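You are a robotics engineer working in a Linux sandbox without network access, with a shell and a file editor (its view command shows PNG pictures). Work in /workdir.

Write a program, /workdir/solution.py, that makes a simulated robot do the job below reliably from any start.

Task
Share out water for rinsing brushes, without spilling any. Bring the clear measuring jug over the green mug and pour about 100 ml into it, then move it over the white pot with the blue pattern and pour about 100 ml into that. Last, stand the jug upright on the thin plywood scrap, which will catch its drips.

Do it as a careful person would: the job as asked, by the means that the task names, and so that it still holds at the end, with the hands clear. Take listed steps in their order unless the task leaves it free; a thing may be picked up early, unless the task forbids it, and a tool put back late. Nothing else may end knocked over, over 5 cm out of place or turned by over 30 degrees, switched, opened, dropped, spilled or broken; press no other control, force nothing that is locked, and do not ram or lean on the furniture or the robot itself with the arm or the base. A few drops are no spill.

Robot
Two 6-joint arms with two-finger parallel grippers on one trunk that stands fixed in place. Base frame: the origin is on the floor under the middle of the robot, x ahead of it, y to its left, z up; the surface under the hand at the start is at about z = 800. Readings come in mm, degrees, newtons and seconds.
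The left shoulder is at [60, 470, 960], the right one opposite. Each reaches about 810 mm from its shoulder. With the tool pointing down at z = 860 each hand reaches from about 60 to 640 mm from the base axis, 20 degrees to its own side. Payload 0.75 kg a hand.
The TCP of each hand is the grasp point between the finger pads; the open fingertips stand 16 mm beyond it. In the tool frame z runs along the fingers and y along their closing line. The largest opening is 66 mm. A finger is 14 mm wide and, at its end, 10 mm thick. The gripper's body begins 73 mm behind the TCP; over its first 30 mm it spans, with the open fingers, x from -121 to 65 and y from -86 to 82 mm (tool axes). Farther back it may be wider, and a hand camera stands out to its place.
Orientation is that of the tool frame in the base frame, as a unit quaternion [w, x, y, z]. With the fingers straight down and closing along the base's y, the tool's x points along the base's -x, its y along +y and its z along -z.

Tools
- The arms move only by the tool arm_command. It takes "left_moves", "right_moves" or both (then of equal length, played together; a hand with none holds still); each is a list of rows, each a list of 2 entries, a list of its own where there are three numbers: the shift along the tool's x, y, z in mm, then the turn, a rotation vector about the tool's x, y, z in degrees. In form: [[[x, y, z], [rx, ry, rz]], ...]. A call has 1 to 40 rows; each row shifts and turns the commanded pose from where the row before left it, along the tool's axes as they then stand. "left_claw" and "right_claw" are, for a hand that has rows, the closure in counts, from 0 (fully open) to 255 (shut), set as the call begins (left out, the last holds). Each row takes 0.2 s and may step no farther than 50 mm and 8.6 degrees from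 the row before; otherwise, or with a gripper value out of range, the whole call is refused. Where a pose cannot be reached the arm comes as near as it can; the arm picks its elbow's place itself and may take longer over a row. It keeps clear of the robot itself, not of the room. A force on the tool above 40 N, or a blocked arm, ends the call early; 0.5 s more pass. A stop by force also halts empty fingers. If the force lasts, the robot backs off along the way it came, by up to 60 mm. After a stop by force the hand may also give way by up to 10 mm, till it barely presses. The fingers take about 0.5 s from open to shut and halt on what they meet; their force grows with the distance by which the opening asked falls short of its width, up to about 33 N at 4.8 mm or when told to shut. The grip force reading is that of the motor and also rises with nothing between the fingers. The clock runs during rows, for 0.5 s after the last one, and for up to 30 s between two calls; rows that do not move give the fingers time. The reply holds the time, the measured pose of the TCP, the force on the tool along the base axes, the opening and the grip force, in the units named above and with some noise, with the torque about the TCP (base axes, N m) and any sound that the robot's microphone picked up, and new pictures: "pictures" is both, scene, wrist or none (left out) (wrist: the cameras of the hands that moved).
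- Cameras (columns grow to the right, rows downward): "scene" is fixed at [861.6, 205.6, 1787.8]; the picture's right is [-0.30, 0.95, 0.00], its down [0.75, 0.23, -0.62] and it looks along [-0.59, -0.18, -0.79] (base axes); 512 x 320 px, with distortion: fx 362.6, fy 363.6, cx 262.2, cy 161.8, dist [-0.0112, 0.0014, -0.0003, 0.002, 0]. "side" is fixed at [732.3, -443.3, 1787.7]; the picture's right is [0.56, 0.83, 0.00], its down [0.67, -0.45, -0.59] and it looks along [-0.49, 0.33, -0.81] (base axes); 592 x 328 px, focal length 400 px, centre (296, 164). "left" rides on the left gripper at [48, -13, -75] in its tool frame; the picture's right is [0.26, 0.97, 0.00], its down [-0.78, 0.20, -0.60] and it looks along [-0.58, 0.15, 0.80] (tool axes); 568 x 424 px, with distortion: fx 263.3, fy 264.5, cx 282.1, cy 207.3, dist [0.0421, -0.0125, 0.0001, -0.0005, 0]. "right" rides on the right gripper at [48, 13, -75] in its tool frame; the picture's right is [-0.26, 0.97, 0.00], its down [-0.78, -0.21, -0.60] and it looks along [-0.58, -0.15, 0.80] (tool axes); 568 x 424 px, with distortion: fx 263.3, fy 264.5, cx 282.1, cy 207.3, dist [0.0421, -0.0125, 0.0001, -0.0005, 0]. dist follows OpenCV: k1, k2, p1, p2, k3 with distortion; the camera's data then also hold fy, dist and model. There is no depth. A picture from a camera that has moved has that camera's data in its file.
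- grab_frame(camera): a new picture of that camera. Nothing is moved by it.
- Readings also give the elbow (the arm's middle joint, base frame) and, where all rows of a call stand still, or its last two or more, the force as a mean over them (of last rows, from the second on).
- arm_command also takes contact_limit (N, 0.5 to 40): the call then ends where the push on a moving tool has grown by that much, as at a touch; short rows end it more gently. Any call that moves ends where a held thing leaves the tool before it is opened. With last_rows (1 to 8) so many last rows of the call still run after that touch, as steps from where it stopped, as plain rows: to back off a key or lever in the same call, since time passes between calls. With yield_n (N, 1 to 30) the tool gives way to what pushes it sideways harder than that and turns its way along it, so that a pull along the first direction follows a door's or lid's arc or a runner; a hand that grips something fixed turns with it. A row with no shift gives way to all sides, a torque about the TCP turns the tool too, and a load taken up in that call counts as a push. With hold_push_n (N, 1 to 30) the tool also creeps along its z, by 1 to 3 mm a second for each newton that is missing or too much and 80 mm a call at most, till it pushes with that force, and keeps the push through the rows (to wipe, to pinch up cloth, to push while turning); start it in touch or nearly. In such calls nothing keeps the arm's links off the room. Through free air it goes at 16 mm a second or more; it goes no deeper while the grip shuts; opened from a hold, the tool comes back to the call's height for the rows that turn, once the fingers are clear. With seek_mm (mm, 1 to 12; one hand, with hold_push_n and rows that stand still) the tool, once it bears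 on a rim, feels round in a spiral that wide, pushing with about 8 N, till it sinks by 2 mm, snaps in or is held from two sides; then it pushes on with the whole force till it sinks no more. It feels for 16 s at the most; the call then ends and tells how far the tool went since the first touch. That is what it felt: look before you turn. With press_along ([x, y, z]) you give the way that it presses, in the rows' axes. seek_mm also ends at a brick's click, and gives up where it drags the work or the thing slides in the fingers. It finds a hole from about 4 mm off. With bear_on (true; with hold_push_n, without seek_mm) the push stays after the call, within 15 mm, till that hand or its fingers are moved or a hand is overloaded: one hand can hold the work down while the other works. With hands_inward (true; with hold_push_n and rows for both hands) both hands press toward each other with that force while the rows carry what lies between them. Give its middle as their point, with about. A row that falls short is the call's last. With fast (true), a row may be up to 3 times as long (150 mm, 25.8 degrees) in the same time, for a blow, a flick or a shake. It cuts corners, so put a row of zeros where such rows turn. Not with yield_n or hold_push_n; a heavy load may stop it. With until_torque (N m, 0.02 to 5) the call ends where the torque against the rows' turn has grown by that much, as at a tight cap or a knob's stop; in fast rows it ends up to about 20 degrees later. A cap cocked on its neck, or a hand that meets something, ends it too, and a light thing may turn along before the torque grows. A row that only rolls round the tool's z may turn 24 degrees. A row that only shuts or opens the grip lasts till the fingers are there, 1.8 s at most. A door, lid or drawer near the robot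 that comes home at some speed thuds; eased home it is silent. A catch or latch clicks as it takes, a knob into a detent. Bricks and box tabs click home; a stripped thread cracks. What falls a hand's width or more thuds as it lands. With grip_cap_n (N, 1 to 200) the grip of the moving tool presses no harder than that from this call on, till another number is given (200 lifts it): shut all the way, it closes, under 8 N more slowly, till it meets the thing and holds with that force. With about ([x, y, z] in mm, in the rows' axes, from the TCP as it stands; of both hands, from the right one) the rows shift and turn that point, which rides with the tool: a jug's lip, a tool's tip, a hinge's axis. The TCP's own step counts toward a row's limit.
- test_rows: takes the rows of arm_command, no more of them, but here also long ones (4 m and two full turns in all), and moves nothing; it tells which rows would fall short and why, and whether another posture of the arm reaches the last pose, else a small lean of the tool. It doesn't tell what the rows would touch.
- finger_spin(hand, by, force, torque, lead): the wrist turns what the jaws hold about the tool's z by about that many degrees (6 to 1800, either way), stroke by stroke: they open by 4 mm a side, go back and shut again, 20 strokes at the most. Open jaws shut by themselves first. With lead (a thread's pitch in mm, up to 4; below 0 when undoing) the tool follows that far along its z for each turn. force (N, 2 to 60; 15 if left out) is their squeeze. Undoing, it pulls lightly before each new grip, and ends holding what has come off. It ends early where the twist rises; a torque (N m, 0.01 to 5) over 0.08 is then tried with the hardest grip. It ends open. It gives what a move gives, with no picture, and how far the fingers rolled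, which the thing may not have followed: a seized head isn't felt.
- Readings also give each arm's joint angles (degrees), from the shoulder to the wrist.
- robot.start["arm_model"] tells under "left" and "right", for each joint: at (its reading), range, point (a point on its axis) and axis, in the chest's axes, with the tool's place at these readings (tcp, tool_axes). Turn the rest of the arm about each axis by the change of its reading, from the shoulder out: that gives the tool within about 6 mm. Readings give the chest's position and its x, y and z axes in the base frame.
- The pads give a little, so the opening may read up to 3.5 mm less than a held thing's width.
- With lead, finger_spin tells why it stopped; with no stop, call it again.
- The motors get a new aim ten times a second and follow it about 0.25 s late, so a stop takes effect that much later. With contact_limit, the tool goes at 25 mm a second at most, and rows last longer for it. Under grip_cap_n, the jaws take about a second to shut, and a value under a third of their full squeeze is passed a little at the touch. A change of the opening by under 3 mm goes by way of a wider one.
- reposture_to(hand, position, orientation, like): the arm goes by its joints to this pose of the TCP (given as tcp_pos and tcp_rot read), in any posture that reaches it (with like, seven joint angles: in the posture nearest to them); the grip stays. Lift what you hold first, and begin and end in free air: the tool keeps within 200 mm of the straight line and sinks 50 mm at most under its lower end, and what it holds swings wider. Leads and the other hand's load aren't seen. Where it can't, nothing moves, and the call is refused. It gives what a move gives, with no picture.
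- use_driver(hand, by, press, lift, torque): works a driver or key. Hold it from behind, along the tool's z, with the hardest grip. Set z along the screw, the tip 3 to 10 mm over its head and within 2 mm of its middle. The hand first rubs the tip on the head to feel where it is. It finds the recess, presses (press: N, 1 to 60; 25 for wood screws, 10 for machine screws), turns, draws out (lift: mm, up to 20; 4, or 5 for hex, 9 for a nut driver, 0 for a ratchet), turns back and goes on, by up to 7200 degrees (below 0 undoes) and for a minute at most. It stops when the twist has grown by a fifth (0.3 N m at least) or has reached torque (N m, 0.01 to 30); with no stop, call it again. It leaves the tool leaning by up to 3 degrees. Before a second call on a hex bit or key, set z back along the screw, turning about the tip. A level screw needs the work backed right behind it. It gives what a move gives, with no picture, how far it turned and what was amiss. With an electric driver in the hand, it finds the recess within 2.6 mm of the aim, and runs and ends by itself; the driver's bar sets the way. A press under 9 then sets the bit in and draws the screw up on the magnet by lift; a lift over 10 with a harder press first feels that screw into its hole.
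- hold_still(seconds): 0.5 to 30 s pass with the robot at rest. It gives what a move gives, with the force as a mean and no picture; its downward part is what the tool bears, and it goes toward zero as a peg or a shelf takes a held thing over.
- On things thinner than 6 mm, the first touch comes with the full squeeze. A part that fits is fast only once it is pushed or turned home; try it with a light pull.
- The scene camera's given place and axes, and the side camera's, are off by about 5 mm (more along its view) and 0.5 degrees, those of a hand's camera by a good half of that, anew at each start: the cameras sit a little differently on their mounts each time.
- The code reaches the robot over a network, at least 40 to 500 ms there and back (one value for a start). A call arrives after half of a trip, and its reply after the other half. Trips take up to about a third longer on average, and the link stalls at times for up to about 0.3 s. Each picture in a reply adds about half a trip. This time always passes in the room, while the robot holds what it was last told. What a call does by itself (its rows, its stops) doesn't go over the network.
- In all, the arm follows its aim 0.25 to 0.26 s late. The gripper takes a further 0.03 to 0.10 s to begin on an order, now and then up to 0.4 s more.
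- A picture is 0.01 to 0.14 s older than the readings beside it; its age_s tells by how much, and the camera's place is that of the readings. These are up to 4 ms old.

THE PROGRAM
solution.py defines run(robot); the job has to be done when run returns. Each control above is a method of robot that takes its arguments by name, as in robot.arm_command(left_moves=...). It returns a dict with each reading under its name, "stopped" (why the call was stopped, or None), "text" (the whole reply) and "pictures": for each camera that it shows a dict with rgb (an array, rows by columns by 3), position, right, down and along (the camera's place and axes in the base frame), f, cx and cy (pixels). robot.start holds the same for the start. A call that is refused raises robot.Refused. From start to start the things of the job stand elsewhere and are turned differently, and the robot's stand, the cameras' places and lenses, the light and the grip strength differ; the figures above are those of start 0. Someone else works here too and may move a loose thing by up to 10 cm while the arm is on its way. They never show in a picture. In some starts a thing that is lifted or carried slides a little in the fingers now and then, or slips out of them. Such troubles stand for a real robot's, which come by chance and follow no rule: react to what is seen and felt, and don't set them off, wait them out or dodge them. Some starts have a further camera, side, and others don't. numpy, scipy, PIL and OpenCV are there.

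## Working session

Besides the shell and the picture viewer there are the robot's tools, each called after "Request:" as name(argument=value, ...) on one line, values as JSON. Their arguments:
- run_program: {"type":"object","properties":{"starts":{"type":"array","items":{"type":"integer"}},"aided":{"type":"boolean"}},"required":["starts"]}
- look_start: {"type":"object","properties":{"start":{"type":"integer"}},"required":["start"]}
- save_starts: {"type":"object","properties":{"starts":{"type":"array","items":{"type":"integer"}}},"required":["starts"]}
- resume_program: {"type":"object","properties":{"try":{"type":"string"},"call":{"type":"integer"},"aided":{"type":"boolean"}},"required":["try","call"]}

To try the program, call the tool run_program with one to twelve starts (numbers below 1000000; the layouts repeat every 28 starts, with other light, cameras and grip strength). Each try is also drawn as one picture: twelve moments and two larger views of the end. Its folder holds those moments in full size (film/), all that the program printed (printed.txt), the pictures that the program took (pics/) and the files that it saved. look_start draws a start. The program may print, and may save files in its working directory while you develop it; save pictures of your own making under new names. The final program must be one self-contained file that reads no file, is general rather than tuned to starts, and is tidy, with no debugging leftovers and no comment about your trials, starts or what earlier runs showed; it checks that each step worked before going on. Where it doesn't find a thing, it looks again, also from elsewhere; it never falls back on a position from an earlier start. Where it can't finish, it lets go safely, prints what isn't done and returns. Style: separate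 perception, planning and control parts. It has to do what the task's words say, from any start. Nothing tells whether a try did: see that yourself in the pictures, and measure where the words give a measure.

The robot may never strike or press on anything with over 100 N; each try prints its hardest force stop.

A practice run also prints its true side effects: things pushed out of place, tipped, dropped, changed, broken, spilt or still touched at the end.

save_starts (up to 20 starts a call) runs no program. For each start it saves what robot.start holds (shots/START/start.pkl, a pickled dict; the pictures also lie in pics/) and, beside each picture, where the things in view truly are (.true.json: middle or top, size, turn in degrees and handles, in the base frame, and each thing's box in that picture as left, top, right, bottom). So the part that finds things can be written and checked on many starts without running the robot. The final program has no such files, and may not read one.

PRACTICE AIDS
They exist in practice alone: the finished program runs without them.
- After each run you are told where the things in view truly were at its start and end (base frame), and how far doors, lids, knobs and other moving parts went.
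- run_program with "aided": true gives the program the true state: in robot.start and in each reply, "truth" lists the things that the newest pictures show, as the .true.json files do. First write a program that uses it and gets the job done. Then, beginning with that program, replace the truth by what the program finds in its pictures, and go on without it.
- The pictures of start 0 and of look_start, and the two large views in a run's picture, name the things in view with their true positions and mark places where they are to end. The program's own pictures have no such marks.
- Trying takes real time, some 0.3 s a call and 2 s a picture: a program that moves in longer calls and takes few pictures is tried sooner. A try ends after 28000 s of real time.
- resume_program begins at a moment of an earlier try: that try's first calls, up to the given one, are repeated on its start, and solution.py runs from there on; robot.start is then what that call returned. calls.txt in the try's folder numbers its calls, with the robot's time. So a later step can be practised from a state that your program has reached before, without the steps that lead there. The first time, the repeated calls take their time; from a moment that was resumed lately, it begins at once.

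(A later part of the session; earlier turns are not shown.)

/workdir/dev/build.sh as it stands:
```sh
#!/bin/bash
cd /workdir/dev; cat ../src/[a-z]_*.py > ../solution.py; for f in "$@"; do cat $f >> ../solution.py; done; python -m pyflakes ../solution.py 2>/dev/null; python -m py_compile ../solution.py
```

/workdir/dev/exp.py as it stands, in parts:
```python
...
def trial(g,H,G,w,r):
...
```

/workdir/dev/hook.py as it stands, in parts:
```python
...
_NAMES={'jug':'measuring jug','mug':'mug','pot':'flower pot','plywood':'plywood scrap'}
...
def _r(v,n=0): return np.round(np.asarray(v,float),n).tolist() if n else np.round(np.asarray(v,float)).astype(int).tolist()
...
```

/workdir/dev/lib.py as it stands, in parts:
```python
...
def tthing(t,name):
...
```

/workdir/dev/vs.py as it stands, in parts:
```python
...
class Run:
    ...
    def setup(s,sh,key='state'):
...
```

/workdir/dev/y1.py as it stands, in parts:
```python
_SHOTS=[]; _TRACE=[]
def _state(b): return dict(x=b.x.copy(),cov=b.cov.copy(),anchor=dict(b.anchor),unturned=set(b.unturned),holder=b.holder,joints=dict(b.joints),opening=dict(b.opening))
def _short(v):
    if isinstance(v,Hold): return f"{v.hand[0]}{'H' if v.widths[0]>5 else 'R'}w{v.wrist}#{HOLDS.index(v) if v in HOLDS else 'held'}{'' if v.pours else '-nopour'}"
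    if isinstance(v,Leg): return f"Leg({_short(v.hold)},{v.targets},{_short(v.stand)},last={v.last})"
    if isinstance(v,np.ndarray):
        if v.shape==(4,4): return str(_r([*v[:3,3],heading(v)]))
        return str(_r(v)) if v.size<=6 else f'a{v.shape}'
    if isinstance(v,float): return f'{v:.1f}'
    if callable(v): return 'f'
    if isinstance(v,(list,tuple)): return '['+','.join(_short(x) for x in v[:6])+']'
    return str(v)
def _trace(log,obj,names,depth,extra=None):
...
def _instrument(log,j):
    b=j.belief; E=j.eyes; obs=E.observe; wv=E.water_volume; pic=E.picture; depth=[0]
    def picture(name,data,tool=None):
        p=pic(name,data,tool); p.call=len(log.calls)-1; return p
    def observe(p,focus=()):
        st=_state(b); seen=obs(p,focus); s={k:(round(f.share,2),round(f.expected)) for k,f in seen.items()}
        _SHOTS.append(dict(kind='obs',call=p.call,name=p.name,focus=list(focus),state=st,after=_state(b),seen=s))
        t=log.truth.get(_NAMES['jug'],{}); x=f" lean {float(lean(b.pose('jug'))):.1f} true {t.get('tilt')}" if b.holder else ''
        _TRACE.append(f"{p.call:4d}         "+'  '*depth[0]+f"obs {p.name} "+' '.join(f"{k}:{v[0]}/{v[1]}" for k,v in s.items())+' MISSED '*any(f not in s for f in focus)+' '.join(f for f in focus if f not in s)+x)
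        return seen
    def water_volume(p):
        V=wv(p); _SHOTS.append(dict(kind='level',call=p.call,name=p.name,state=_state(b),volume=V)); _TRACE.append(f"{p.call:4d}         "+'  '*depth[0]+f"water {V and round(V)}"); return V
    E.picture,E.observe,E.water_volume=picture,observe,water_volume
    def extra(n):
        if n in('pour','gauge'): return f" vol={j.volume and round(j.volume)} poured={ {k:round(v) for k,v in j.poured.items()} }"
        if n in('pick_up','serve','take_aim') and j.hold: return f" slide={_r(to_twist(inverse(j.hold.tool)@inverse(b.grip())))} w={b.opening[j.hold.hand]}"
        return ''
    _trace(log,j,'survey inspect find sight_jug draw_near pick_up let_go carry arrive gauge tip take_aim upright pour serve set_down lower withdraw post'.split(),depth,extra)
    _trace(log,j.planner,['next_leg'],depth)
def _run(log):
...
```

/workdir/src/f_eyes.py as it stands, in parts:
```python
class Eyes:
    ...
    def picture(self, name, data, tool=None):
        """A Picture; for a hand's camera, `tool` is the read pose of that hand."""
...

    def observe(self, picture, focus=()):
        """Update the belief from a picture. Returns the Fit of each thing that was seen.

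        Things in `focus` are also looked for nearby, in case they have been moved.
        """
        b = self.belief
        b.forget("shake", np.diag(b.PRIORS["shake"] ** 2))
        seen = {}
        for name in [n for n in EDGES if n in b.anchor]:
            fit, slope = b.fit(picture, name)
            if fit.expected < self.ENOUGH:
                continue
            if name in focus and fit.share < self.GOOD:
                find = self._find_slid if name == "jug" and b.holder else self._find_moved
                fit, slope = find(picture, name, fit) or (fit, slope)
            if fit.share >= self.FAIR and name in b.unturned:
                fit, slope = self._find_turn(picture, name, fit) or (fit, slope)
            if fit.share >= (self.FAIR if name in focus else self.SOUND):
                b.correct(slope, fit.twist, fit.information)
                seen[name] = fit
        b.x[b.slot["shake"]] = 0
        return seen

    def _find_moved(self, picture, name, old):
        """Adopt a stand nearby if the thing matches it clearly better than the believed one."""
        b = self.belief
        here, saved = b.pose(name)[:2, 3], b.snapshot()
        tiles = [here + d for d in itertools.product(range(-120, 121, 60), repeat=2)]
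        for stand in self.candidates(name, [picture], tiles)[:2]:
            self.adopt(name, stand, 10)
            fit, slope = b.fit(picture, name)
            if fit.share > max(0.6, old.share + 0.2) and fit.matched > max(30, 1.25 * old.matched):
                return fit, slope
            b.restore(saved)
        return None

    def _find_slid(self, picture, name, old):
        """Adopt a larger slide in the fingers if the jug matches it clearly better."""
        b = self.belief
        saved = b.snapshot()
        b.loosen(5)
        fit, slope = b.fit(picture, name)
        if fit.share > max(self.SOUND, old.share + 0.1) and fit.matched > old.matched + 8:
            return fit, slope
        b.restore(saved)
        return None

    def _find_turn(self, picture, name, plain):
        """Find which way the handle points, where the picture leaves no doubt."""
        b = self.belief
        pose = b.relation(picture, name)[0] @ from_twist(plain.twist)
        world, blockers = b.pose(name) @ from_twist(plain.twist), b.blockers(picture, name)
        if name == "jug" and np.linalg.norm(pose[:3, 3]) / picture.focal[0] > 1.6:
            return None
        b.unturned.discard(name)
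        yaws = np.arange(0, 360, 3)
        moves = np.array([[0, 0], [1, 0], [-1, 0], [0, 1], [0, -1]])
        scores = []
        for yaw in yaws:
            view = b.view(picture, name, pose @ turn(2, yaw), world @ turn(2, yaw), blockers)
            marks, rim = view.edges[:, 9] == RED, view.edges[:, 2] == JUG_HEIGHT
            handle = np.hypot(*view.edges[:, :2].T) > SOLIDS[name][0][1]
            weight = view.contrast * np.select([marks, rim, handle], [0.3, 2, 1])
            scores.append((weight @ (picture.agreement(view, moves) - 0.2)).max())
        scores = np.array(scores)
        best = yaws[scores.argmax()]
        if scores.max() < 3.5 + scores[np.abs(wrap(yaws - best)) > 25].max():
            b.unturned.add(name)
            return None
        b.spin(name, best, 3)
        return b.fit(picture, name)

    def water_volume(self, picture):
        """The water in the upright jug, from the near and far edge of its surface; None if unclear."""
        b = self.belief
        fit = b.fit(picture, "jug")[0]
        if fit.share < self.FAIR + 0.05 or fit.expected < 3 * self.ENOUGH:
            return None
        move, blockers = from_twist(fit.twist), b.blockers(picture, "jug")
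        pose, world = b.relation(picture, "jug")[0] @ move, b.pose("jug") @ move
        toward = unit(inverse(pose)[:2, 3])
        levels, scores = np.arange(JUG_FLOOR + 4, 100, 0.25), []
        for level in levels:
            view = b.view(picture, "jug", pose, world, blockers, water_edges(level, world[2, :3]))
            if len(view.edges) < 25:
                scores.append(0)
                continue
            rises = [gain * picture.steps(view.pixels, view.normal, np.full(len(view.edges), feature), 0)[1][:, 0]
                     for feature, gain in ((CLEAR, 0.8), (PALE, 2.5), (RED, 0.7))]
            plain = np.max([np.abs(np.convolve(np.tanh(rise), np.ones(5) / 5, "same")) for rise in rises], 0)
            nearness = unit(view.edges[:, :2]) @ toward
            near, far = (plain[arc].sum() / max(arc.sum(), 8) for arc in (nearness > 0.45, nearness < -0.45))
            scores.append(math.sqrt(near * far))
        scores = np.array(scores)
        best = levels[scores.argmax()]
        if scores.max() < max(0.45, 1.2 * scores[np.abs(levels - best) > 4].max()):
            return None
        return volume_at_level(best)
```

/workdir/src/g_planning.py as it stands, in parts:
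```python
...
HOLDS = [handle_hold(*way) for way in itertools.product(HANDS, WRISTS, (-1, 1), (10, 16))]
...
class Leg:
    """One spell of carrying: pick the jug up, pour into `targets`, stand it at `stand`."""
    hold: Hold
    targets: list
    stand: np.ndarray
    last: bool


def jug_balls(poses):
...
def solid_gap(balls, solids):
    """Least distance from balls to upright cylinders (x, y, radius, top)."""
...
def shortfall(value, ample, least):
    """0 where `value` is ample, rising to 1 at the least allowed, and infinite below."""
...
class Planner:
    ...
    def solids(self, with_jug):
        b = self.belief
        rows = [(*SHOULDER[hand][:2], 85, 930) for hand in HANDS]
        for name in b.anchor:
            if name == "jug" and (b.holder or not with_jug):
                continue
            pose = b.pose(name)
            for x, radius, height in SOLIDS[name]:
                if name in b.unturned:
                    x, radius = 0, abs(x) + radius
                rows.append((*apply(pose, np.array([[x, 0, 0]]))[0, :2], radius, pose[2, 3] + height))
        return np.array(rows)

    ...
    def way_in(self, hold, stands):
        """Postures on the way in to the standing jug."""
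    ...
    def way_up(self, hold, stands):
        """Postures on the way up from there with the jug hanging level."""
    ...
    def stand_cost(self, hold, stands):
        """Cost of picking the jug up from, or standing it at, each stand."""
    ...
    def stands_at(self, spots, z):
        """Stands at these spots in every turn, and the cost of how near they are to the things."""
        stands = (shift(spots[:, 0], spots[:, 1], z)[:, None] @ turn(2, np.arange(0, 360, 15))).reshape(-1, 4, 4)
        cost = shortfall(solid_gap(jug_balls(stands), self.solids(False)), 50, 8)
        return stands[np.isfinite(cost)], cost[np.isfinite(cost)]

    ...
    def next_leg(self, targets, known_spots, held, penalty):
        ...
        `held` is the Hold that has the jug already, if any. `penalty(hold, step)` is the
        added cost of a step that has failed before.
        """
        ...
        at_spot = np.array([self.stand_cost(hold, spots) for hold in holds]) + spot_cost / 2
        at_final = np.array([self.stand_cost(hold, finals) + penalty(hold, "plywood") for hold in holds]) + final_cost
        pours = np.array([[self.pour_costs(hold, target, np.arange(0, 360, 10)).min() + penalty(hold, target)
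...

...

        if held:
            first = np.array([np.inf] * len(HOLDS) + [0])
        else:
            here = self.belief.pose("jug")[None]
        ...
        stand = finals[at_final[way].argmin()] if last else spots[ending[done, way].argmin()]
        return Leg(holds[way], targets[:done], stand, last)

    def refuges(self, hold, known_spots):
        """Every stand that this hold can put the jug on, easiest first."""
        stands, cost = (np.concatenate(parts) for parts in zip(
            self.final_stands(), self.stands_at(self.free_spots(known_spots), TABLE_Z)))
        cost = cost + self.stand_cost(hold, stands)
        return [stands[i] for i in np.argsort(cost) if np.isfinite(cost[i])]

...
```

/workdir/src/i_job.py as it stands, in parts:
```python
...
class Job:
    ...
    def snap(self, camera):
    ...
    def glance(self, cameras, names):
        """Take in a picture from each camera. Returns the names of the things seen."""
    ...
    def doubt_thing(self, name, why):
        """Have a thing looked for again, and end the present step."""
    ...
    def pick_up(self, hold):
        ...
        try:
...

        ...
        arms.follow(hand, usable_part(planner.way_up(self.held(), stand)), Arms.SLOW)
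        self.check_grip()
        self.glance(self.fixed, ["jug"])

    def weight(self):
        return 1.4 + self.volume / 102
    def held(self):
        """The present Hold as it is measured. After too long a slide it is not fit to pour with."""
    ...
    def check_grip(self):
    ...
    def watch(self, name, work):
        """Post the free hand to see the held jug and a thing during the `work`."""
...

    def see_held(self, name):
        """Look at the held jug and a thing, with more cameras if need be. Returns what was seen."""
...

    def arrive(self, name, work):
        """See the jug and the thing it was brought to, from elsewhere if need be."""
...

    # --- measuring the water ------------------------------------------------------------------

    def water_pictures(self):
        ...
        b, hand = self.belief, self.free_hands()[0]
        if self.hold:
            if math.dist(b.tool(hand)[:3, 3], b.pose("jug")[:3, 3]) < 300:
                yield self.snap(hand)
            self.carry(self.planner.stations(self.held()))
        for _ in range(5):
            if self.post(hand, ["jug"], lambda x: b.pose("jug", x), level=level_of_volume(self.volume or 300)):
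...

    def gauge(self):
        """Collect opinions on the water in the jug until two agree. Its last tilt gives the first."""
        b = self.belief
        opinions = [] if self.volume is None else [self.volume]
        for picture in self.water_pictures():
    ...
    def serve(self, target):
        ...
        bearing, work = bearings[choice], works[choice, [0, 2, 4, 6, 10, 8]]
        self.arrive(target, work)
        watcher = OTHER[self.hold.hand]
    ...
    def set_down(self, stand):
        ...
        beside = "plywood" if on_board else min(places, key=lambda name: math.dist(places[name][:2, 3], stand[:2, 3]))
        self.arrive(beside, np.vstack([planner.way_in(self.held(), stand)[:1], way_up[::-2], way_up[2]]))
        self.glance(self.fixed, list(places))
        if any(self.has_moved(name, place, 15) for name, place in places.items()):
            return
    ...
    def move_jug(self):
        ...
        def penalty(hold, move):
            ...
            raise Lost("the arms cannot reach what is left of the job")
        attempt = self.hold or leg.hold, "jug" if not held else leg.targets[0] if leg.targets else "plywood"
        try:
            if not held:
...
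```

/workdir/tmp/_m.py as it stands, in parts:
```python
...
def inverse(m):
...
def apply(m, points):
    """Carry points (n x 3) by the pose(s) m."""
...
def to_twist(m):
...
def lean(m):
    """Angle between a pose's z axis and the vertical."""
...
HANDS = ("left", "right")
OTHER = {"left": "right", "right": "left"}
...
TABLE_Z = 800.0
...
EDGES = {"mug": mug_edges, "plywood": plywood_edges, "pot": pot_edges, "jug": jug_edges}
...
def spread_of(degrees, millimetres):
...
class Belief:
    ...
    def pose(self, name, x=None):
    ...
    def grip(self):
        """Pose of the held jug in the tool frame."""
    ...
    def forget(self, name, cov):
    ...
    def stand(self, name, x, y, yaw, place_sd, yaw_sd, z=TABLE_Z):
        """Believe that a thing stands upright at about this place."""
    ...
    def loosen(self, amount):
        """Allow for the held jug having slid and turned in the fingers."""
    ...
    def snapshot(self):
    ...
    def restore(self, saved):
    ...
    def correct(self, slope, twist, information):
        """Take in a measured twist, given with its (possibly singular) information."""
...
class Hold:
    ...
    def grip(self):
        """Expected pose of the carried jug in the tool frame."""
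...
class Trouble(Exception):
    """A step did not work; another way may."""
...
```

```bash
cd /workdir; python - <<'EOF'
p='src/f_eyes.py'; s=open(p).read()
old=s[s.index("    def observe(self"):s.index("    def _find_moved")]
new='''    def observe(self, picture, focus=(), names=EDGES):
        """Update the belief from a picture. Returns the Fit of each of the named things that was seen.

        Standing things in `focus` are also looked for nearby, in case they have been moved.
        """
        b = self.belief
        b.forget("shake", np.diag(b.PRIORS["shake"] ** 2))
        seen = {}
        for name in [n for n in names if n in b.anchor]:
            fit, slope = b.fit(picture, name)
            if fit.expected < self.ENOUGH:
                continue
            if name in focus and fit.share < self.GOOD and not (name == "jug" and b.holder):
                fit, slope = self._find_moved(picture, name, fit) or (fit, slope)
            if fit.share >= self.FAIR and name in b.unturned:
                fit, slope = self._find_turn(picture, name, fit) or (fit, slope)
            if fit.share >= (self.FAIR if name in focus else self.SOUND):
                b.correct(slope, fit.twist, fit.information)
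                seen[name] = fit
        b.x[b.slot["shake"]] = 0
        return seen

    def observe_held(self, pictures, focus=()):
        """Update the belief from pictures of the held jug. Returns the names of the things seen.

        A long slide in the fingers is believed only if the pictures together match it clearly better.
        """
        b = self.belief
        saved, trials = b.snapshot(), []
        for slack, first in [(1, 0)] + [(4, first) for first in range(len(pictures))]:
            b.loosen(slack)
            order = pictures[first:] + pictures[:first]
            fits = [fit for picture in order for fit in self.observe(picture, ["jug"], ["jug"]).values()]
            b.restore(saved)
            trials.append((sum(fit.matched for fit in fits) / (1 if slack == 1 else 1.12), slack, order))
            if any(fit.share > self.GOOD and fit.matched > 70 for fit in fits):
                break
        _, slack, order = max(trials, key=lambda trial: trial[0])
        b.loosen(slack)
        return {name for picture in order for name in self.observe(picture, ["jug", *focus])}

'''
s=s.replace(old,new)
old=s[s.index("    def _find_slid"):s.index("    def _find_turn")]
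s=s.replace(old,''); open(p,'w').write(s)

p='src/i_job.py'; s=open(p).read()
old=s[s.index("    def see_held(self"):s.index("    def arrive(")]
new='''    def see_held(self, *names):
        """Look at the held jug and these things with all cameras that can. Returns what was seen."""
        self.check_grip()
        return self.eyes.observe_held([self.snap(camera) for camera in (OTHER[self.hold.hand], *self.fixed)], names)

'''
s=s.replace(old,new)
old='''        self.check_grip()
        self.glance(self.fixed, ["jug"])
'''
new='''        self.see_held()
'''
assert old in s; s=s.replace(old,new)
old='''            if self.hold:
                self.check_grip()
                b.loosen(1)
            volume = self.eyes.water_volume(picture) if "jug" in self.eyes.observe(picture, ["jug"]) else None
'''
new='''            self.check_grip()
            seen = self.eyes.observe_held([picture]) if self.hold else self.eyes.observe(picture, ["jug"])
            volume = self.eyes.water_volume(picture) if "jug" in seen else None
'''
assert old in s; s=s.replace(old,new)
old='''        """Collect opinions on the water in the jug until two agree. Its last tilt gives the first."""
        b = self.belief
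'''
assert old in s; s=s.replace(old,old.replace("        b = self.belief\n",""))
# arrive looks at all the things that matter
old=s[s.index("    def arrive("):s.index("    # --- measuring the water")]
new='''    def arrive(self, work, name, *others):
        """See the jug and the thing it was brought to, from elsewhere if need be."""
        seen = set()
        for _ in range(3):
            self.watch(name, work)
            seen |= self.see_held(name, *others)
            if {"jug", name} <= seen:
                return
        if name not in seen:
            self.doubt_thing(name, f"the {name} was not seen beside the jug")
        raise Trouble(f"the jug was not seen beside the {name}")

'''
s=s.replace(old,new).replace("self.arrive(target, work)","self.arrive(work, target)")
old='''        self.arrive(beside, np.vstack([planner.way_in(self.held(), stand)[:1], way_up[::-2], way_up[2]]))
        self.glance(self.fixed, list(places))
'''
new='''        self.arrive(np.vstack([planner.way_in(self.held(), stand)[:1], way_up[::-2], way_up[2]]), beside, *places)
'''
assert old in s; s=s.replace(old,new)
old='''        attempt = self.hold or leg.hold, "jug" if not held else leg.targets[0] if leg.targets else "plywood"
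'''
new='''        attempt = self.hold or leg.hold, "jug" if not held else leg.targets[0] if leg.targets else leg.place
'''
assert old in s; s=s.replace(old,new)
open(p,'w').write(s)

p='src/g_planning.py'; s=open(p).read()
old='''    stand: np.ndarray
    last: bool
'''
new='''    stand: np.ndarray
    place: object           # "plywood", or the x and y of a stand on the table
'''
assert old in s; s=s.replace(old,new)
old='''        return Leg(holds[way], targets[:done], stand, last)
'''
new='''        return Leg(holds[way], targets[:done], stand, "plywood" if last else tuple(stand[:2, 3]))
'''
assert old in s; s=s.replace(old,new)
old='''        if held:
            first = np.array([np.inf] * len(HOLDS) + [0])
'''
new='''        if held:
            first = np.array([np.inf] * len(HOLDS) + [0])
'''
old='''        at_final = np.array('''
new='''        if held:
            at_spot[-1] += [penalty(held, tuple(spot[:2, 3])) for spot in spots]
        at_final = np.array('''
assert old in s; s=s.replace(old,new)
old='''        cost = shortfall(solid_gap(jug_balls(stands), self.solids(False)), 50, 8)
'''
new='''        cost = shortfall(solid_gap(jug_balls(stands), self.solids(False)), 55, 8 if z > TABLE_Z else 20)
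'''
assert old in s; s=s.replace(old,new)
old='''        """Every stand that this hold can put the jug on, easiest first."""'''
new='''        """Every stand that this hold can put the jug on, the easy and near ones first."""'''
assert old in s; s=s.replace(old,new)
old='''        cost = cost + self.stand_cost(hold, stands)
        return [stands[i]'''
new='''        away = to_twist(inverse(self.belief.pose("jug")) @ stands) * spread_of(2, 1)
        cost = cost + self.stand_cost(hold, stands) + np.linalg.norm(away, axis=1) / 100
        return [stands[i]'''
assert old in s; s=s.replace(old,new)
open(p,'w').write(s)

p='dev/y1.py'; s=open(p).read()
s=s.replace("last={v.last}","{v.place if v.place=='plywood' else 'spot'}")
s=s.replace('''    def observe(p,focus=()):
        st=_state(b);''','''    def observe(p,focus=(),names=EDGES):
        if names is not EDGES: return obs(p,focus,names)
        st=_state(b);''')
s=s.replace("    _trace(log,j.planner,['next_leg'],depth)","    _trace(log,j.planner,['next_leg'],depth)")
s=s.replace("""x=f" lean {float(lean(b.pose('jug'))):.1f} true {t.get('tilt')}" if b.holder else ''""","""x=f" lean {float(lean(b.pose('jug'))):.1f} true {t.get('tilt')} err {_r(apply(b.pose('jug'),np.array([[-14.3,0,72.5]]))[0]-t['centre']) if t else ''}" if b.holder else ''""")
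open(p,'w').write(s)
EOF
cd dev; cat > r9.py <<'EOF'
# replay groups of held shots with observe_held, chaining the belief
from vs import *
R=Run(sys.argv[1]); lo,hi=int(sys.argv[2]),int(sys.argv[3])
S=[sh for sh in R.S if sh['kind']=='obs' and lo<=sh['call']<=hi]; groups=[]
for sh in S:
    if sh['name'] in HANDS or not groups: groups.append([])
    groups[-1].append(sh)
b,E,_=R.setup(S[0])
for g in groups:
    b.joints,b.opening=g[0]['state']['joints'],g[0]['state']['opening']; pics=[R.setup(sh)[2] for sh in g]
    seen=E.observe_held(pics,[f for f in g[0]['focus'] if f!='jug']); t=tthing(R.C[g[0]['call']][2],'jug'); P=b.pose('jug')
    print(g[0]['call'],seen,'lean %.1f'%lean(P),t['tilt'],(apply(P,np.array([[-14.3,0,72.5]]))[0]-t['centre']).round())
EOF
time python r9.py 022_start7 72 108; python r9.py 020_start14 64 113
```

```text
72 {'jug', 'mug', 'plywood', 'pot'} lean 3.2 3 [5. 1. 1.]
76 {'jug', 'mug', 'plywood', 'pot'} lean 59.0 58 [-12.  -2.   3.]
83 {'jug', 'mug', 'plywood', 'pot'} lean 57.7 57 [ 3. -1. -2.]
90 {'jug', 'mug', 'plywood', 'pot'} lean 61.2 61 [ 3. -1. -3.]
94 {'jug', 'mug', 'plywood', 'pot'} lean 61.8 61 [ 3. -0. -2.]
100 {'jug', 'mug', 'plywood', 'pot'} lean 75.9 76 [ 3. -0. -2.]
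108 {'jug', 'pot'} lean 2.2 2 [ 4.  1. -1.]
64 {'mug', 'pot', 'jug', 'plywood'} lean 0.3 0 [ 4. -1. -1.]
68 {'mug', 'pot', 'jug', 'plywood'} lean 59.1 58 [ 3. -1. -2.]
74 {'mug', 'pot', 'jug', 'plywood'} lean 70.8 70 [ 4. -2. -1.]
87 {'jug'} lean 1.5 1 [ 6. -1. -1.]
93 {'mug', 'pot', 'jug', 'plywood'} lean 0.6 1 [ 4. -1. -2.]
97 {'mug', 'pot', 'jug', 'plywood'} lean 64.3 64 [ 4. -1. -2.]
101 {'mug', 'pot', 'jug', 'plywood'} lean 64.8 65 [ 4. -2. -3.]
105 {'mug', 'pot', 'jug', 'plywood'} lean 64.5 64 [ 3. -1. -3.]
111 {'mug', 'pot', 'jug', 'plywood'} lean 73.7 73 [ 4. -2. -2.]
real	0m22.970s
user	0m22.710s
sys	0m0.254s
```

```bash
cd /workdir/dev; cat > r10.py <<'EOF'
from vs import *
R=Run('022_start7')
g=[sh for sh in R.S if sh['kind']=='obs' and 76<=sh['call']<=78]
b,E,_=R.setup(g[0]); pics=[R.setup(sh)[2] for sh in g]; t=tthing(R.C[76][2],'jug'); saved=b.snapshot()
for slack,first in [(0,0),(1,0),(4,0),(4,1),(4,2)]:
    b.loosen(slack); print(slack,first)
    for p in pics[first:]+pics[:first]:
        f=b.fit(p,'jug')[0]; s=E.observe(p,['jug'],['jug']); P=b.pose('jug')
        print('   ',p.name,'%.0f/%.0f'%(f.matched,f.expected),bool(s),(apply(P,np.array([[-14.3,0,72.5]]))[0]-t['centre']).round(),'%.1f'%lean(P))
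    b.restore(saved)
EOF
python r10.py
```

```text
0 0
    left 56/72 True [ 4. -1. -0.] 58.1
    scene 68/99 True [ 4. -1. -0.] 58.4
    side 19/41 False [ 4. -1. -0.] 58.4
1 0
    left 55/72 True [ 4. -1. -0.] 57.9
    scene 68/99 True [ 4. -1. -1.] 58.3
    side 18/41 False [ 4. -1. -1.] 58.3
4 0
    left 58/72 True [ 4. -0. -1.] 57.4
    scene 65/99 True [ 3. -1. -1.] 58.0
    side 19/41 False [ 3. -1. -1.] 58.0
4 1
    scene 72/99 True [ 2. -2. -2.] 58.8
    side 24/44 False [ 2. -2. -2.] 58.8
    left 57/73 True [ 4. -1. -1.] 58.5
4 2
    side 36/54 True [-9. -1.  4.] 59.0
    left 43/72 True [ 1. -1.  0.] 58.9
    scene 70/99 True [ 1. -1. -0.] 58.9
```

```bash
cd /workdir; python - <<'EOF'
p='src/f_eyes.py'; s=open(p).read()
old=s[s.index("        b = self.belief\n        saved, trials = b.snapshot(), []"):s.index("    def _find_moved")]
new='''        b = self.belief
        seen = {name for picture in pictures for name in self.observe(picture, focus, ("mug", "plywood", "pot"))}
        saved, trials = b.snapshot(), []
        for slack, first in [(1, 0)] + [(4, first) for first in range(len(pictures))]:
            b.restore(saved)
            b.loosen(slack)
            found = {name for picture in pictures[first:] + pictures[:first]
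                     for name in self.observe(picture, ["jug"], ["jug"])}
            fits = [b.fit(picture, "jug")[0] for picture in pictures]
            trials.append((sum(fit.matched for fit in fits) / (1 if slack == 1 else 1.1), found, b.snapshot()))
            if any(fit.share > self.GOOD and fit.matched > 70 for fit in fits):
                break
        _, found, state = max(trials, key=lambda trial: trial[0])
        b.restore(state)
        return seen | found

'''
s=s.replace(old,new); open(p,'w').write(s)
p='dev/y1.py'; s=open(p).read()
old=s[s.index("    def observe(p,"):s.index("    def water_volume")]
new='''    inner={}; oh=E.observe_held
    def note(p,focus,st,s,x=''):
        _SHOTS.append(dict(kind='obs',call=p.call,name=p.name,focus=list(focus),state=st,after=_state(b),seen=s))
        _TRACE.append(f"{p.call:4d}         "+'  '*depth[0]+f"obs {p.name} "+' '.join(f"{k}:{v[0]}/{v[1]}" for k,v in s.items())+' MISSED '*any(f not in s for f in focus)+' '.join(f for f in focus if f not in s)+x)
    def observe(p,focus=(),names=EDGES):
        st=_state(b); seen=obs(p,focus,names); s={k:(round(f.share,2),round(f.expected)) for k,f in seen.items()}
        if names is EDGES: note(p,focus,st,s)
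        elif 'jug' not in names: inner[p.call]=s
        return seen
    def observe_held(ps,focus=()):
        st=_state(b); g0=b.grip(); seen=oh(ps,focus); t=log.truth.get(_NAMES['jug'],{})
        x=f" | {'' if 'jug' in seen else 'NOT SEEN '}lean {float(lean(b.pose('jug'))):.1f}"+(f" true {t.get('tilt')} err {_r(apply(b.pose('jug'),np.array([[-14.3,0,72.5]]))[0]-t['centre'])}" if t else '')+f" slid {_r(to_twist(g0@inverse(b.grip())))}"
        for p in ps:
            f=b.fit(p,'jug')[0]; note(p,focus,st,{**inner[p.call],'jug':(round(f.share,2),round(f.expected))},x if p is ps[-1] else '')
        return seen
    E.observe_held=observe_held
'''
s=s.replace(old,new); open(p,'w').write(s)
EOF
cd dev; time python r9.py 022_start7 72 108; python r9.py 020_start14 64 113;  ./build.sh hook.py y1.py
```

```text
72 {'pot', 'jug', 'plywood', 'mug'} lean 3.2 3 [6. 1. 1.]
76 {'pot', 'jug', 'plywood', 'mug'} lean 58.4 58 [ 4. -0. -1.]
83 {'pot', 'jug', 'plywood', 'mug'} lean 57.7 57 [ 4. -1. -1.]
90 {'pot', 'jug', 'plywood', 'mug'} lean 61.0 61 [ 3. -0. -2.]
94 {'pot', 'jug', 'plywood', 'mug'} lean 61.7 61 [ 3. -0. -2.]
100 {'pot', 'jug', 'plywood', 'mug'} lean 76.0 76 [ 3.  0. -2.]
108 {'pot', 'jug'} lean 2.4 2 [ 4.  1. -1.]
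64 {'jug', 'pot', 'plywood', 'mug'} lean 0.3 0 [ 4. -1. -1.]
68 {'jug', 'pot', 'plywood', 'mug'} lean 58.7 58 [ 3. -0. -2.]
74 {'jug', 'pot', 'plywood', 'mug'} lean 70.5 70 [ 4. -3. -2.]
87 {'jug'} lean 1.5 1 [ 6. -1. -0.]
93 {'jug', 'pot', 'plywood', 'mug'} lean 0.6 1 [ 5. -1. -2.]
97 {'jug', 'pot', 'plywood', 'mug'} lean 64.3 64 [ 4. -1. -2.]
101 {'jug', 'pot', 'plywood', 'mug'} lean 64.7 65 [ 4. -1. -2.]
105 {'jug', 'pot', 'plywood', 'mug'} lean 64.3 64 [ 4. -0. -2.]
111 {'jug', 'pot', 'plywood', 'mug'} lean 73.5 73 [ 5. -2. -2.]
real	0m20.147s
user	0m20.076s
sys	0m0.272s
```

Request:
run_program(starts=[56,60,61,63,64,65,66,71], aided=true)

```text
start 56: the program ran to its end; ended at 552 s after 170 calls; force stops 0; side effects: none; picture: runs/023_start56/film.png
truly, at the start (base frame, mm): measuring jug middle [461.0, -144.0, 872.0], turned -28.0 degrees; mug middle [299.0, -4.0, 847.0], turned 93.0 degrees; flower pot middle [378.0, -413.0, 863.0], turned -159.0 degrees; plywood scrap middle [312.0, 184.0, 803.0], turned 150.0 degrees; spray bottle trigger middle [509.0, 702.0, 1025.0], turned to -0.0 degrees (shut 0.0, open 20.0); spray bottle middle [516.0, 665.0, 935.0], turned -80.0 degrees; sponge middle [526.0, 490.0, 816.0]; sanding block middle [526.0, 385.0, 815.0], turned -172.0 degrees
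truly, at the end (base frame, mm): measuring jug middle [294.0, 186.0, 878.0], turned 179.0 degrees; mug middle [299.0, -4.0, 847.0], turned 93.0 degrees; flower pot middle [378.0, -413.0, 863.0], turned -159.0 degrees; plywood scrap middle [312.0, 184.0, 803.0], turned 150.0 degrees; spray bottle trigger middle [509.0, 702.0, 1025.0], turned to -0.0 degrees (shut 0.0, open 20.0); spray bottle middle [516.0, 665.0, 935.0], turned -80.0 degrees
truly, parts that move: spray bottle trigger turns from 0 (shut) to 20 (open) degrees: -0 at the start, -0 to -0 on the way, -0 at the end; measuring tape hook slides from 0 (shut) to 50 (open) mm: 50 at the start, 50 to 50 on the way, 50 at the end; measuring tape slides from 0 (shut) to 50 (open) mm: 50 at the start, 44 to 50 on the way, 50 at the end
The mug has had about 103 ml.
The pot has had about 101 ml.
The jug stands on the plywood.
DBG t 551.8 calls 171 cpu 124

start 60: the program ran to its end; ended at 496 s after 172 calls; force stops 0; side effects: none; picture: runs/023_start60/film.png
truly, at the start (base frame, mm): measuring jug middle [452.0, -61.0, 872.0], turned 163.0 degrees; mug middle [435.0, 119.0, 847.0], turned -77.0 degrees; flower pot middle [514.0, -278.0, 863.0], turned -146.0 degrees; plywood scrap middle [386.0, 325.0, 803.0], turned 30.0 degrees
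truly, at the end (base frame, mm): measuring jug middle [401.0, 326.0, 878.0], turned -1.0 degrees; mug middle [435.0, 119.0, 847.0], turned -77.0 degrees; flower pot middle [514.0, -278.0, 863.0], turned -146.0 degrees; plywood scrap middle [386.0, 325.0, 803.0], turned 30.0 degrees
truly, parts that move: measuring tape hook slides from 0 (shut) to 50 (open) mm: 50 at the start, 50 to 50 on the way, 50 at the end; measuring tape slides from 0 (shut) to 50 (open) mm: 50 at the start, 44 to 50 on the way, 50 at the end; tape release button slides from 0 (shut) to 3 (open) mm: -0 at the start, -0 to -0 on the way, -0 at the end; spray bottle trigger turns from 0 (shut) to 20 (open) degrees: -0 at the start, -0 to -0 on the way, -0 at the end
The mug has had about 103 ml.
The pot has had about 100 ml.
The jug stands on the plywood.
DBG t 495.7 calls 173 cpu 115

start 61: the program ran to its end; ended at 659 s after 225 calls; force stops 0; side effects: none; picture: runs/023_start61/film.png
truly, at the start (base frame, mm): measuring jug middle [446.0, -126.0, 872.0], turned -68.0 degrees; mug middle [428.0, 132.0, 847.0], turned 92.0 degrees; flower pot middle [298.0, -395.0, 863.0], turned 77.0 degrees; plywood scrap middle [274.0, 67.0, 803.0], turned 86.0 degrees; spray bottle middle [540.0, 639.0, 935.0], turned -80.0 degrees; sponge middle [550.0, 465.0, 816.0]; sanding block middle [550.0, 360.0, 815.0], turned -172.0 degrees
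truly, at the end (base frame, mm): measuring jug middle [284.0, 57.0, 878.0], turned -60.0 degrees; mug middle [428.0, 132.0, 847.0], turned 92.0 degrees; flower pot middle [298.0, -395.0, 863.0], turned 77.0 degrees; plywood scrap middle [274.0, 67.0, 803.0], turned 86.0 degrees; spray bottle middle [540.0, 639.0, 935.0], turned -80.0 degrees
truly, parts that move: measuring tape slides from 0 (shut) to 50 (open) mm: 50 at the start, 44 to 50 on the way, 50 at the end; measuring tape hook slides from 0 (shut) to 50 (open) mm: 50 at the start, 50 to 50 on the way, 50 at the end; spray bottle trigger turns from 0 (shut) to 20 (open) degrees: -0 at the start, -0 to -0 on the way, -0 at the end
The mug has had about 97 ml.
The pot has had about 95 ml.
The jug stands on the plywood.
DBG t 659.2 calls 226 cpu 141

start 63: the program ran to its end; ended at 474 s after 166 calls; force stops 0; side effects: none; picture: runs/023_start63/film.png
truly, at the start (base frame, mm): measuring jug middle [336.0, -74.0, 872.0], turned 148.0 degrees; mug middle [364.0, 106.0, 847.0], turned -98.0 degrees; flower pot middle [483.0, -357.0, 863.0], turned 147.0 degrees; plywood scrap middle [398.0, 290.0, 803.0], turned -45.0 degrees
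truly, at the end (base frame, mm): measuring jug middle [413.0, 284.0, 878.0], turned -15.0 degrees; mug middle [364.0, 106.0, 847.0], turned -98.0 degrees; flower pot middle [483.0, -357.0, 863.0], turned 147.0 degrees; plywood scrap middle [398.0, 290.0, 803.0], turned -45.0 degrees
truly, parts that move: measuring tape hook slides from 0 (shut) to 50 (open) mm: 50 at the start, 50 to 50 on the way, 50 at the end; measuring tape slides from 0 (shut) to 50 (open) mm: 50 at the start, 44 to 50 on the way, 50 at the end; tape release button slides from 0 (shut) to 3 (open) mm: -0 at the start, -0 to -0 on the way, -0 at the end
The mug has had about 91 ml.
The pot has had about 94 ml.
The jug stands on the plywood.
DBG t 474.2 calls 167 cpu 119

start 64: the program ran to its end; ended at 727 s after 273 calls; force stops 2, the hardest at 40 N; side effects: spilled 3 ml, and the words allow no drop; picture: runs/023_start64/film.png
truly, at the start (base frame, mm): measuring jug middle [444.0, -99.0, 872.0], turned -141.0 degrees; mug middle [496.0, 207.0, 847.0], turned -153.0 degrees; flower pot middle [464.0, -382.0, 863.0], turned -158.0 degrees; plywood scrap middle [310.0, 145.0, 803.0], turned -75.0 degrees
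truly, at the end (base frame, mm): measuring jug middle [298.0, 139.0, 878.0], turned -165.0 degrees; mug middle [496.0, 207.0, 847.0], turned -153.0 degrees; flower pot middle [464.0, -382.0, 863.0], turned -158.0 degrees; plywood scrap middle [310.0, 145.0, 803.0], turned -75.0 degrees
truly, parts that move: measuring tape slides from 0 (shut) to 50 (open) mm: 44 at the start, 44 to 50 on the way, 50 at the end; measuring tape hook slides from 0 (shut) to 50 (open) mm: 50 at the start, 50 to 50 on the way, 50 at the end; spray bottle trigger turns from 0 (shut) to 20 (open) degrees: -0 at the start, -0 to -0 on the way, -0 at the end
Trying again, because the left arm was stopped: stopped in row 11 (left hand): the force on the tool passed its limit at 40 N (the readings are from after the stop); the commanded pose is now the measured one.
Trying again, because the left arm was stopped: stopped in row 6 (left hand): the force on the tool passed its limit at 40 N (the readings are from after the stop); the commanded pose is now the measured one.
The mug has had about 93 ml.
The pot has had about 102 ml.
The jug stands on the plywood.
DBG t 727.0 calls 274 cpu 166

start 65: the program ran to its end; ended at 541 s after 183 calls; force stops 0; side effects: none; picture: runs/023_start65/film.png
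truly, at the start (base frame, mm): measuring jug middle [338.0, -114.0, 872.0], turned -151.0 degrees; mug middle [419.0, 63.0, 847.0], turned 172.0 degrees; flower pot middle [504.0, -359.0, 863.0], turned -104.0 degrees; plywood scrap middle [387.0, 242.0, 803.0], turned 152.0 degrees
truly, at the end (base frame, mm): measuring jug middle [370.0, 244.0, 878.0], turned 180.0 degrees; mug middle [419.0, 63.0, 847.0], turned 172.0 degrees; flower pot middle [504.0, -359.0, 863.0], turned -104.0 degrees; plywood scrap middle [387.0, 242.0, 803.0], turned 152.0 degrees
truly, parts that move: measuring tape slides from 0 (shut) to 50 (open) mm: 50 at the start, 44 to 50 on the way, 50 at the end; measuring tape hook slides from 0 (shut) to 50 (open) mm: 50 at the start, 50 to 50 on the way, 50 at the end
The mug has had about 104 ml.
The pot has had about 99 ml.
The jug stands on the plywood.
DBG t 541.4 calls 184 cpu 138

start 66: the program ran to its end; ended at 568 s after 179 calls; force stops 0; side effects: none; picture: runs/023_start66/film.png
truly, at the start (base frame, mm): measuring jug middle [552.0, -117.0, 872.0], turned 164.0 degrees; mug middle [497.0, 45.0, 847.0], turned 162.0 degrees; flower pot middle [433.0, -325.0, 863.0], turned -120.0 degrees; plywood scrap middle [348.0, 159.0, 803.0], turned -91.0 degrees
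truly, at the end (base frame, mm): measuring jug middle [351.0, 145.0, 878.0], turned -74.0 degrees; mug middle [497.0, 45.0, 847.0], turned 162.0 degrees; flower pot middle [433.0, -325.0, 863.0], turned -120.0 degrees; plywood scrap middle [348.0, 159.0, 803.0], turned -91.0 degrees
truly, parts that move: measuring tape hook slides from 0 (shut) to 50 (open) mm: 50 at the start, 50 to 50 on the way, 50 at the end; measuring tape slides from 0 (shut) to 50 (open) mm: 50 at the start, 44 to 50 on the way, 50 at the end
The mug has had about 95 ml.
The pot has had about 103 ml.
The jug stands on the plywood.
DBG t 568.0 calls 180 cpu 145

start 71: the program ran to its end; ended at 505 s after 181 calls; force stops 0; side effects: none; picture: runs/023_start71/film.png
truly, at the start (base frame, mm): measuring jug middle [414.0, -79.0, 872.0], turned 156.0 degrees; mug middle [456.0, 74.0, 847.0], turned -6.0 degrees; flower pot middle [549.0, -400.0, 863.0], turned -124.0 degrees; plywood scrap middle [495.0, 291.0, 803.0], turned 80.0 degrees
truly, at the end (base frame, mm): measuring jug middle [485.0, 289.0, 878.0], turned -179.0 degrees; mug middle [456.0, 74.0, 847.0], turned -6.0 degrees; flower pot middle [549.0, -400.0, 863.0], turned -124.0 degrees; plywood scrap middle [495.0, 291.0, 803.0], turned 80.0 degrees
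truly, parts that move: measuring tape hook slides from 0 (shut) to 50 (open) mm: 50 at the start, 50 to 50 on the way, 50 at the end; measuring tape slides from 0 (shut) to 50 (open) mm: 50 at the start, 44 to 50 on the way, 50 at the end; spray bottle trigger turns from 0 (shut) to 20 (open) degrees: -0 at the start, -0 to -0 on the way, -0 at the end
The mug has had about 95 ml.
The pot has had about 102 ml.
The jug stands on the plywood.
DBG t 504.7 calls 182 cpu 123
```

```bash
cd /workdir; grep -v "obs s" runs/023_start64/trace.txt | cut -c1-230 | sed 's/next_leg.*-> //' | awk '$1>=20' | head -130
```

```text
  20 t=   76   post(right,[jug],f) -> True [1s]
  21           obs right mug:0.93/96 plywood:0.8/41 jug:0.74/155
  21           water 308
  22 t=   83   post(right,[jug],f) -> True [1s]
  23           obs right mug:0.86/96 plywood:0.83/35 jug:0.83/157
  23           water 304
  24 t=   88 Leg(lHw-1#1,['mug'],[420, -85, 800, -15],spot) [2s]
  24 t=   88 pick_up(lHw-1#1) !! Trouble: the left arm was stopped: stopped in row 11 (left hand): the force on the tool passed its limit at 40 N (the readings are from after the stop); the commanded pose is now the measured one [
  24 t=   88   sight_jug(lHw-1#1) -> True [4s]
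  24 t=   88     post(left,[jug],f) -> True [1s]
  26             obs left jug:0.72/129
  27 t=  102     post(left,[jug],f) -> True [0s]
  29             obs left jug:0.72/152
  30 t=  111   draw_near(lHw-1#1) -> True [3s]
  38             obs left  MISSED jug
  43             obs left jug:0.59/47
  50 t=  146 Leg(lHw-1#held,['mug'],[420, -85, 800, -15],spot) [2s]
  50 t=  146 serve(mug) !! Trouble: the left arm was stopped: stopped in row 6 (left hand): the force on the tool passed its limit at 40 N (the readings are from after the stop); the commanded pose is now the measured one [0s] sli
  50 t=  146   carry(a(8, 6)) !! Trouble: the left arm was stopped: stopped in row 6 (left hand): the force on the tool passed its limit at 40 N (the readings are from after the stop); the commanded pose is now the measured one [0
  52 t=  151 Leg(lHw-1#held,[],[420, -85, 800, -15],spot) [3s]
  52 t=  151 set_down([420, -85, 800, -15]) [7s]
  52 t=  151   carry(a(6, 6)) -> 0 [0s]
  53 t=  160   arrive(a(6, 6),plywood,mug,pot,plywood) [5s]
  53 t=  160     post(right,[jug,plywood],f,a(6, 6)) -> True [2s]
  54             obs right mug:1.0/75 plywood:0.93/70 jug:0.83/94 MISSED pot
  57 t=  167   lower([420, -85, 800, -15],plywood) [2s]
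  58             obs right plywood:0.84/70 jug:0.79/123
  67 t=  188     let_go(lHw-1#held) [0s]
  69 t=  194 inspect(jug) -> True [2s]
  69 t=  194   post(right,[jug],f) -> True [1s]
  74           obs right mug:0.97/36 plywood:0.83/70 jug:0.77/142
  75 t=  210 Leg(lHw1#5,['mug'],[420, -130, 800, -15],spot) [2s]
  75 t=  210 pick_up(lHw1#5) [6s] slide=[-2, -5, 12, -19, -1, -6] w=12.6
  75 t=  210   sight_jug(lHw1#5) -> True [1s]
  75 t=  210     post(left,[jug],f) -> True [1s]
  78             obs left pot:0.81/40 jug:0.84/158
  79 t=  226   draw_near(lHw1#5) -> True [3s]
  83             obs left pot:0.91/29 MISSED jug
  88             obs left jug:0.61/50
  94           obs right pot:0.94/47 jug:0.0/0
  97 t=  256 Leg(lHw1#held-nopour,[],[420, -130, 800, -15],spot) [2s]
  97 t=  256 set_down([420, -130, 800, -15]) [6s]
  97 t=  256   carry(a(6, 6)) -> 0 [0s]
  98 t=  265   arrive(a(6, 6),pot,mug,pot,plywood) [4s]
  98 t=  265     post(right,[jug,pot],f,a(6, 6)) -> True [1s]
  99             obs right pot:0.89/37 jug:0.91/57 MISSED mug plywood
 102 t=  271   lower([420, -130, 800, -15],pot) [3s]
 103             obs right mug:0.71/58 pot:0.89/37 jug:0.85/102
 109 t=  290     let_go(lHw1#held-nopour) [0s]
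 111 t=  296 inspect(jug) -> True [1s]
 111 t=  296   post(right,[jug],f) -> True [1s]
 114           obs right mug:1.0/38 plywood:0.83/30 pot:0.89/19 jug:0.85/151
 115 t=  308 Leg(lHw1#5,['mug'],[420, -130, 800, -15],spot) [2s]
 115 t=  308 pick_up(lHw1#5) [6s] slide=[0, 0, 6, -1, 0, 2] w=10.7
 115 t=  308   sight_jug(lHw1#5) -> True [2s]
 115 t=  308     post(left,[jug],f) -> True [1s]
 118             obs left pot:0.72/26 jug:0.76/146
 119 t=  323   draw_near(lHw1#5) -> True [3s]
 123             obs left pot:0.91/32 MISSED jug
 128             obs left jug:0.69/45
 134           obs right pot:0.94/48 jug:0.0/0
 137 t=  356 Leg(lHw1#held,['mug'],[420, -40, 800, -15],spot) [2s]
 137 t=  356 serve(mug) [14s] slide=[2, 1, 4, -4, -1, -1] w=9.5
 137 t=  356   carry(a(5, 6)) -> 0 [0s]
 138 t=  365   arrive(a(6, 6),mug) [2s]
 138 t=  365     post(right,[jug,mug],f,a(6, 6)) -> True [1s]
 139             obs right mug:0.82/96 plywood:0.8/30 jug:0.88/149
 142 t=  372   pour(mug,350,0.0) -> 64.2 [7s] vol=208 poured={'mug': 96, 'pot': 0}
 142 t=  372     tip(mug,350,0,52.1,[22,4.0]) [0s]
 143 t=  378     take_aim(mug,350,52.1) [4s] slide=[3, 0, 4, -5, -1, 0] w=9.5
 143               obs right mug:0.79/95 plywood:0.86/28 jug:0.86/158
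 146 t=  379       tip(mug,350,52.1,52.1,[8,1.8]) [0s]
 147               obs right mug:0.77/95 plywood:0.86/28 jug:0.83/155
 150 t=  385     tip(mug,350,52.1,56.1,[8,1.8]) [0s]
 151 t=  389     tip(mug,350,56.1,63.4,[3,0.7]) [0s]
 153             obs right mug:0.77/96 plywood:0.83/29 jug:0.84/155
 156 t=  398     tip(mug,350,63.4,64.4,[3,0.7]) [0s]
 158             obs right mug:0.82/96 plywood:0.83/29 jug:0.87/155
 161 t=  406     tip(mug,350,64.4,52.1,[22,4.0]) [0s]
 163 t=  413     upright(a(21, 6)) [0s]
 166 t=  421   gauge() [4s] vol=211 poured={'mug': 93, 'pot': 0}
 166 t=  421     carry(a(14, 6)) -> 0 [0s]
 168 t=  430     post(right,[jug],f) -> True [1s]
 169             obs right plywood:0.8/44 jug:0.78/121 | lean 0.5 true 1 err [-1, -2, 0] slid [0, 0, 0, 0, 1, -1]
 169             water 214
 170 t=  436 Leg(lHw1#held,[],[453, -90, 800, -15],spot) [2s]
 170 t=  436 set_down([453, -90, 800, -15]) [7s]
 170 t=  436   carry(a(6, 6)) -> 0 [0s]
 172 t=  451   arrive(a(6, 6),plywood,mug,pot,plywood) [5s]
 172 t=  451     post(right,[jug,plywood],f,a(6, 6)) -> True [2s]
 173             obs right mug:0.76/41 plywood:0.86/70 jug:0.58/45 MISSED pot
 176 t=  458   lower([453, -90, 800, -15],plywood) [2s]
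 177             obs right plywood:0.78/49 jug:0.8/135
 183 t=  476     let_go(lHw1#held) [0s]
 185 t=  482 inspect(jug) -> True [2s]
 185 t=  482   post(right,[jug],f) -> True [1s]
 188           obs right mug:0.89/76 plywood:0.78/27 jug:0.91/145
 189 t=  494 Leg(rHw-1#11,['pot'],[308, 141, 806, 15],plywood) [2s]
 189 t=  494 pick_up(rHw-1#11) [6s] slide=[1, 0, -3, 0, 0, 0] w=9.8
 189 t=  494   sight_jug(rHw-1#11) -> True [2s]
 189 t=  494     post(right,[jug],f) -> True [1s]
 190             obs right mug:0.8/65 jug:0.77/135
 191 t=  502   draw_near(rHw-1#11) -> True [3s]
 197             obs right mug:0.94/54 jug:0.82/38
 202             obs right mug:0.62/87 plywood:0.89/35 jug:0.7/63
 208           obs left mug:0.68/97 jug:0.0/0
 211 t=  537 Leg(rHw-1#held,['pot'],[308, 141, 806, 15],plywood) [2s]
 211 t=  537 serve(pot) [20s] slide=[2, 1, -3, 0, 1, 0] w=9.6
 211 t=  537   carry(a(8, 6)) -> 0 [0s]
 212 t=  549   arrive(a(6, 6),pot) [5s]
 212 t=  549     post(left,[jug,pot],f,a(6, 6)) -> True [1s]
 216             obs left pot:0.75/43 jug:0.45/50
 219 t=  563   pour(pot,260,0.0) -> 71.8 [10s] vol=109 poured={'mug': 93, 'pot': 102}
 219 t=  563     tip(pot,260,0,58.0,[22,4.0]) [0s]
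 220 t=  572     take_aim(pot,260,58.0) [2s] slide=[1, 0, -2, 0, 0, 0] w=9.5
 220               obs left pot:0.76/55 jug:0.64/65
 223 t=  573     tip(pot,260,58.0,62.0,[8,1.8]) [0s]
 224 t=  578     tip(pot,260,62.0,70.7,[3,0.7]) [0s]
 226             obs left pot:0.75/58 jug:0.64/50
 229 t=  587     tip(pot,260,70.7,71.7,[3,0.7]) [0s]
 231             obs left pot:0.75/64 jug:0.64/58
 234 t=  596     tip(pot,260,71.7,58.0,[22,4.0]) [0s]
 236 t=  606     upright(a(21, 6)) [0s]
 239 t=  614   gauge() [5s] vol=109 poured={'mug': 93, 'pot': 102}
 239 t=  614     carry(a(14, 6)) -> 0 [0s]
 243 t=  629     post(left,[jug],f) -> True [1s]
 246             obs left jug:0.89/122 | lean 1.0 true 1 err [-3, 0, -1] slid [1, 0, -1, -1, 0, 0]
 246             water 109
 247 t=  641 Leg(rHw-1#held,[],[308, 141, 806, 15],plywood) [2s]
 247 t=  641 set_down([308, 141, 806, 15]) [12s]
```

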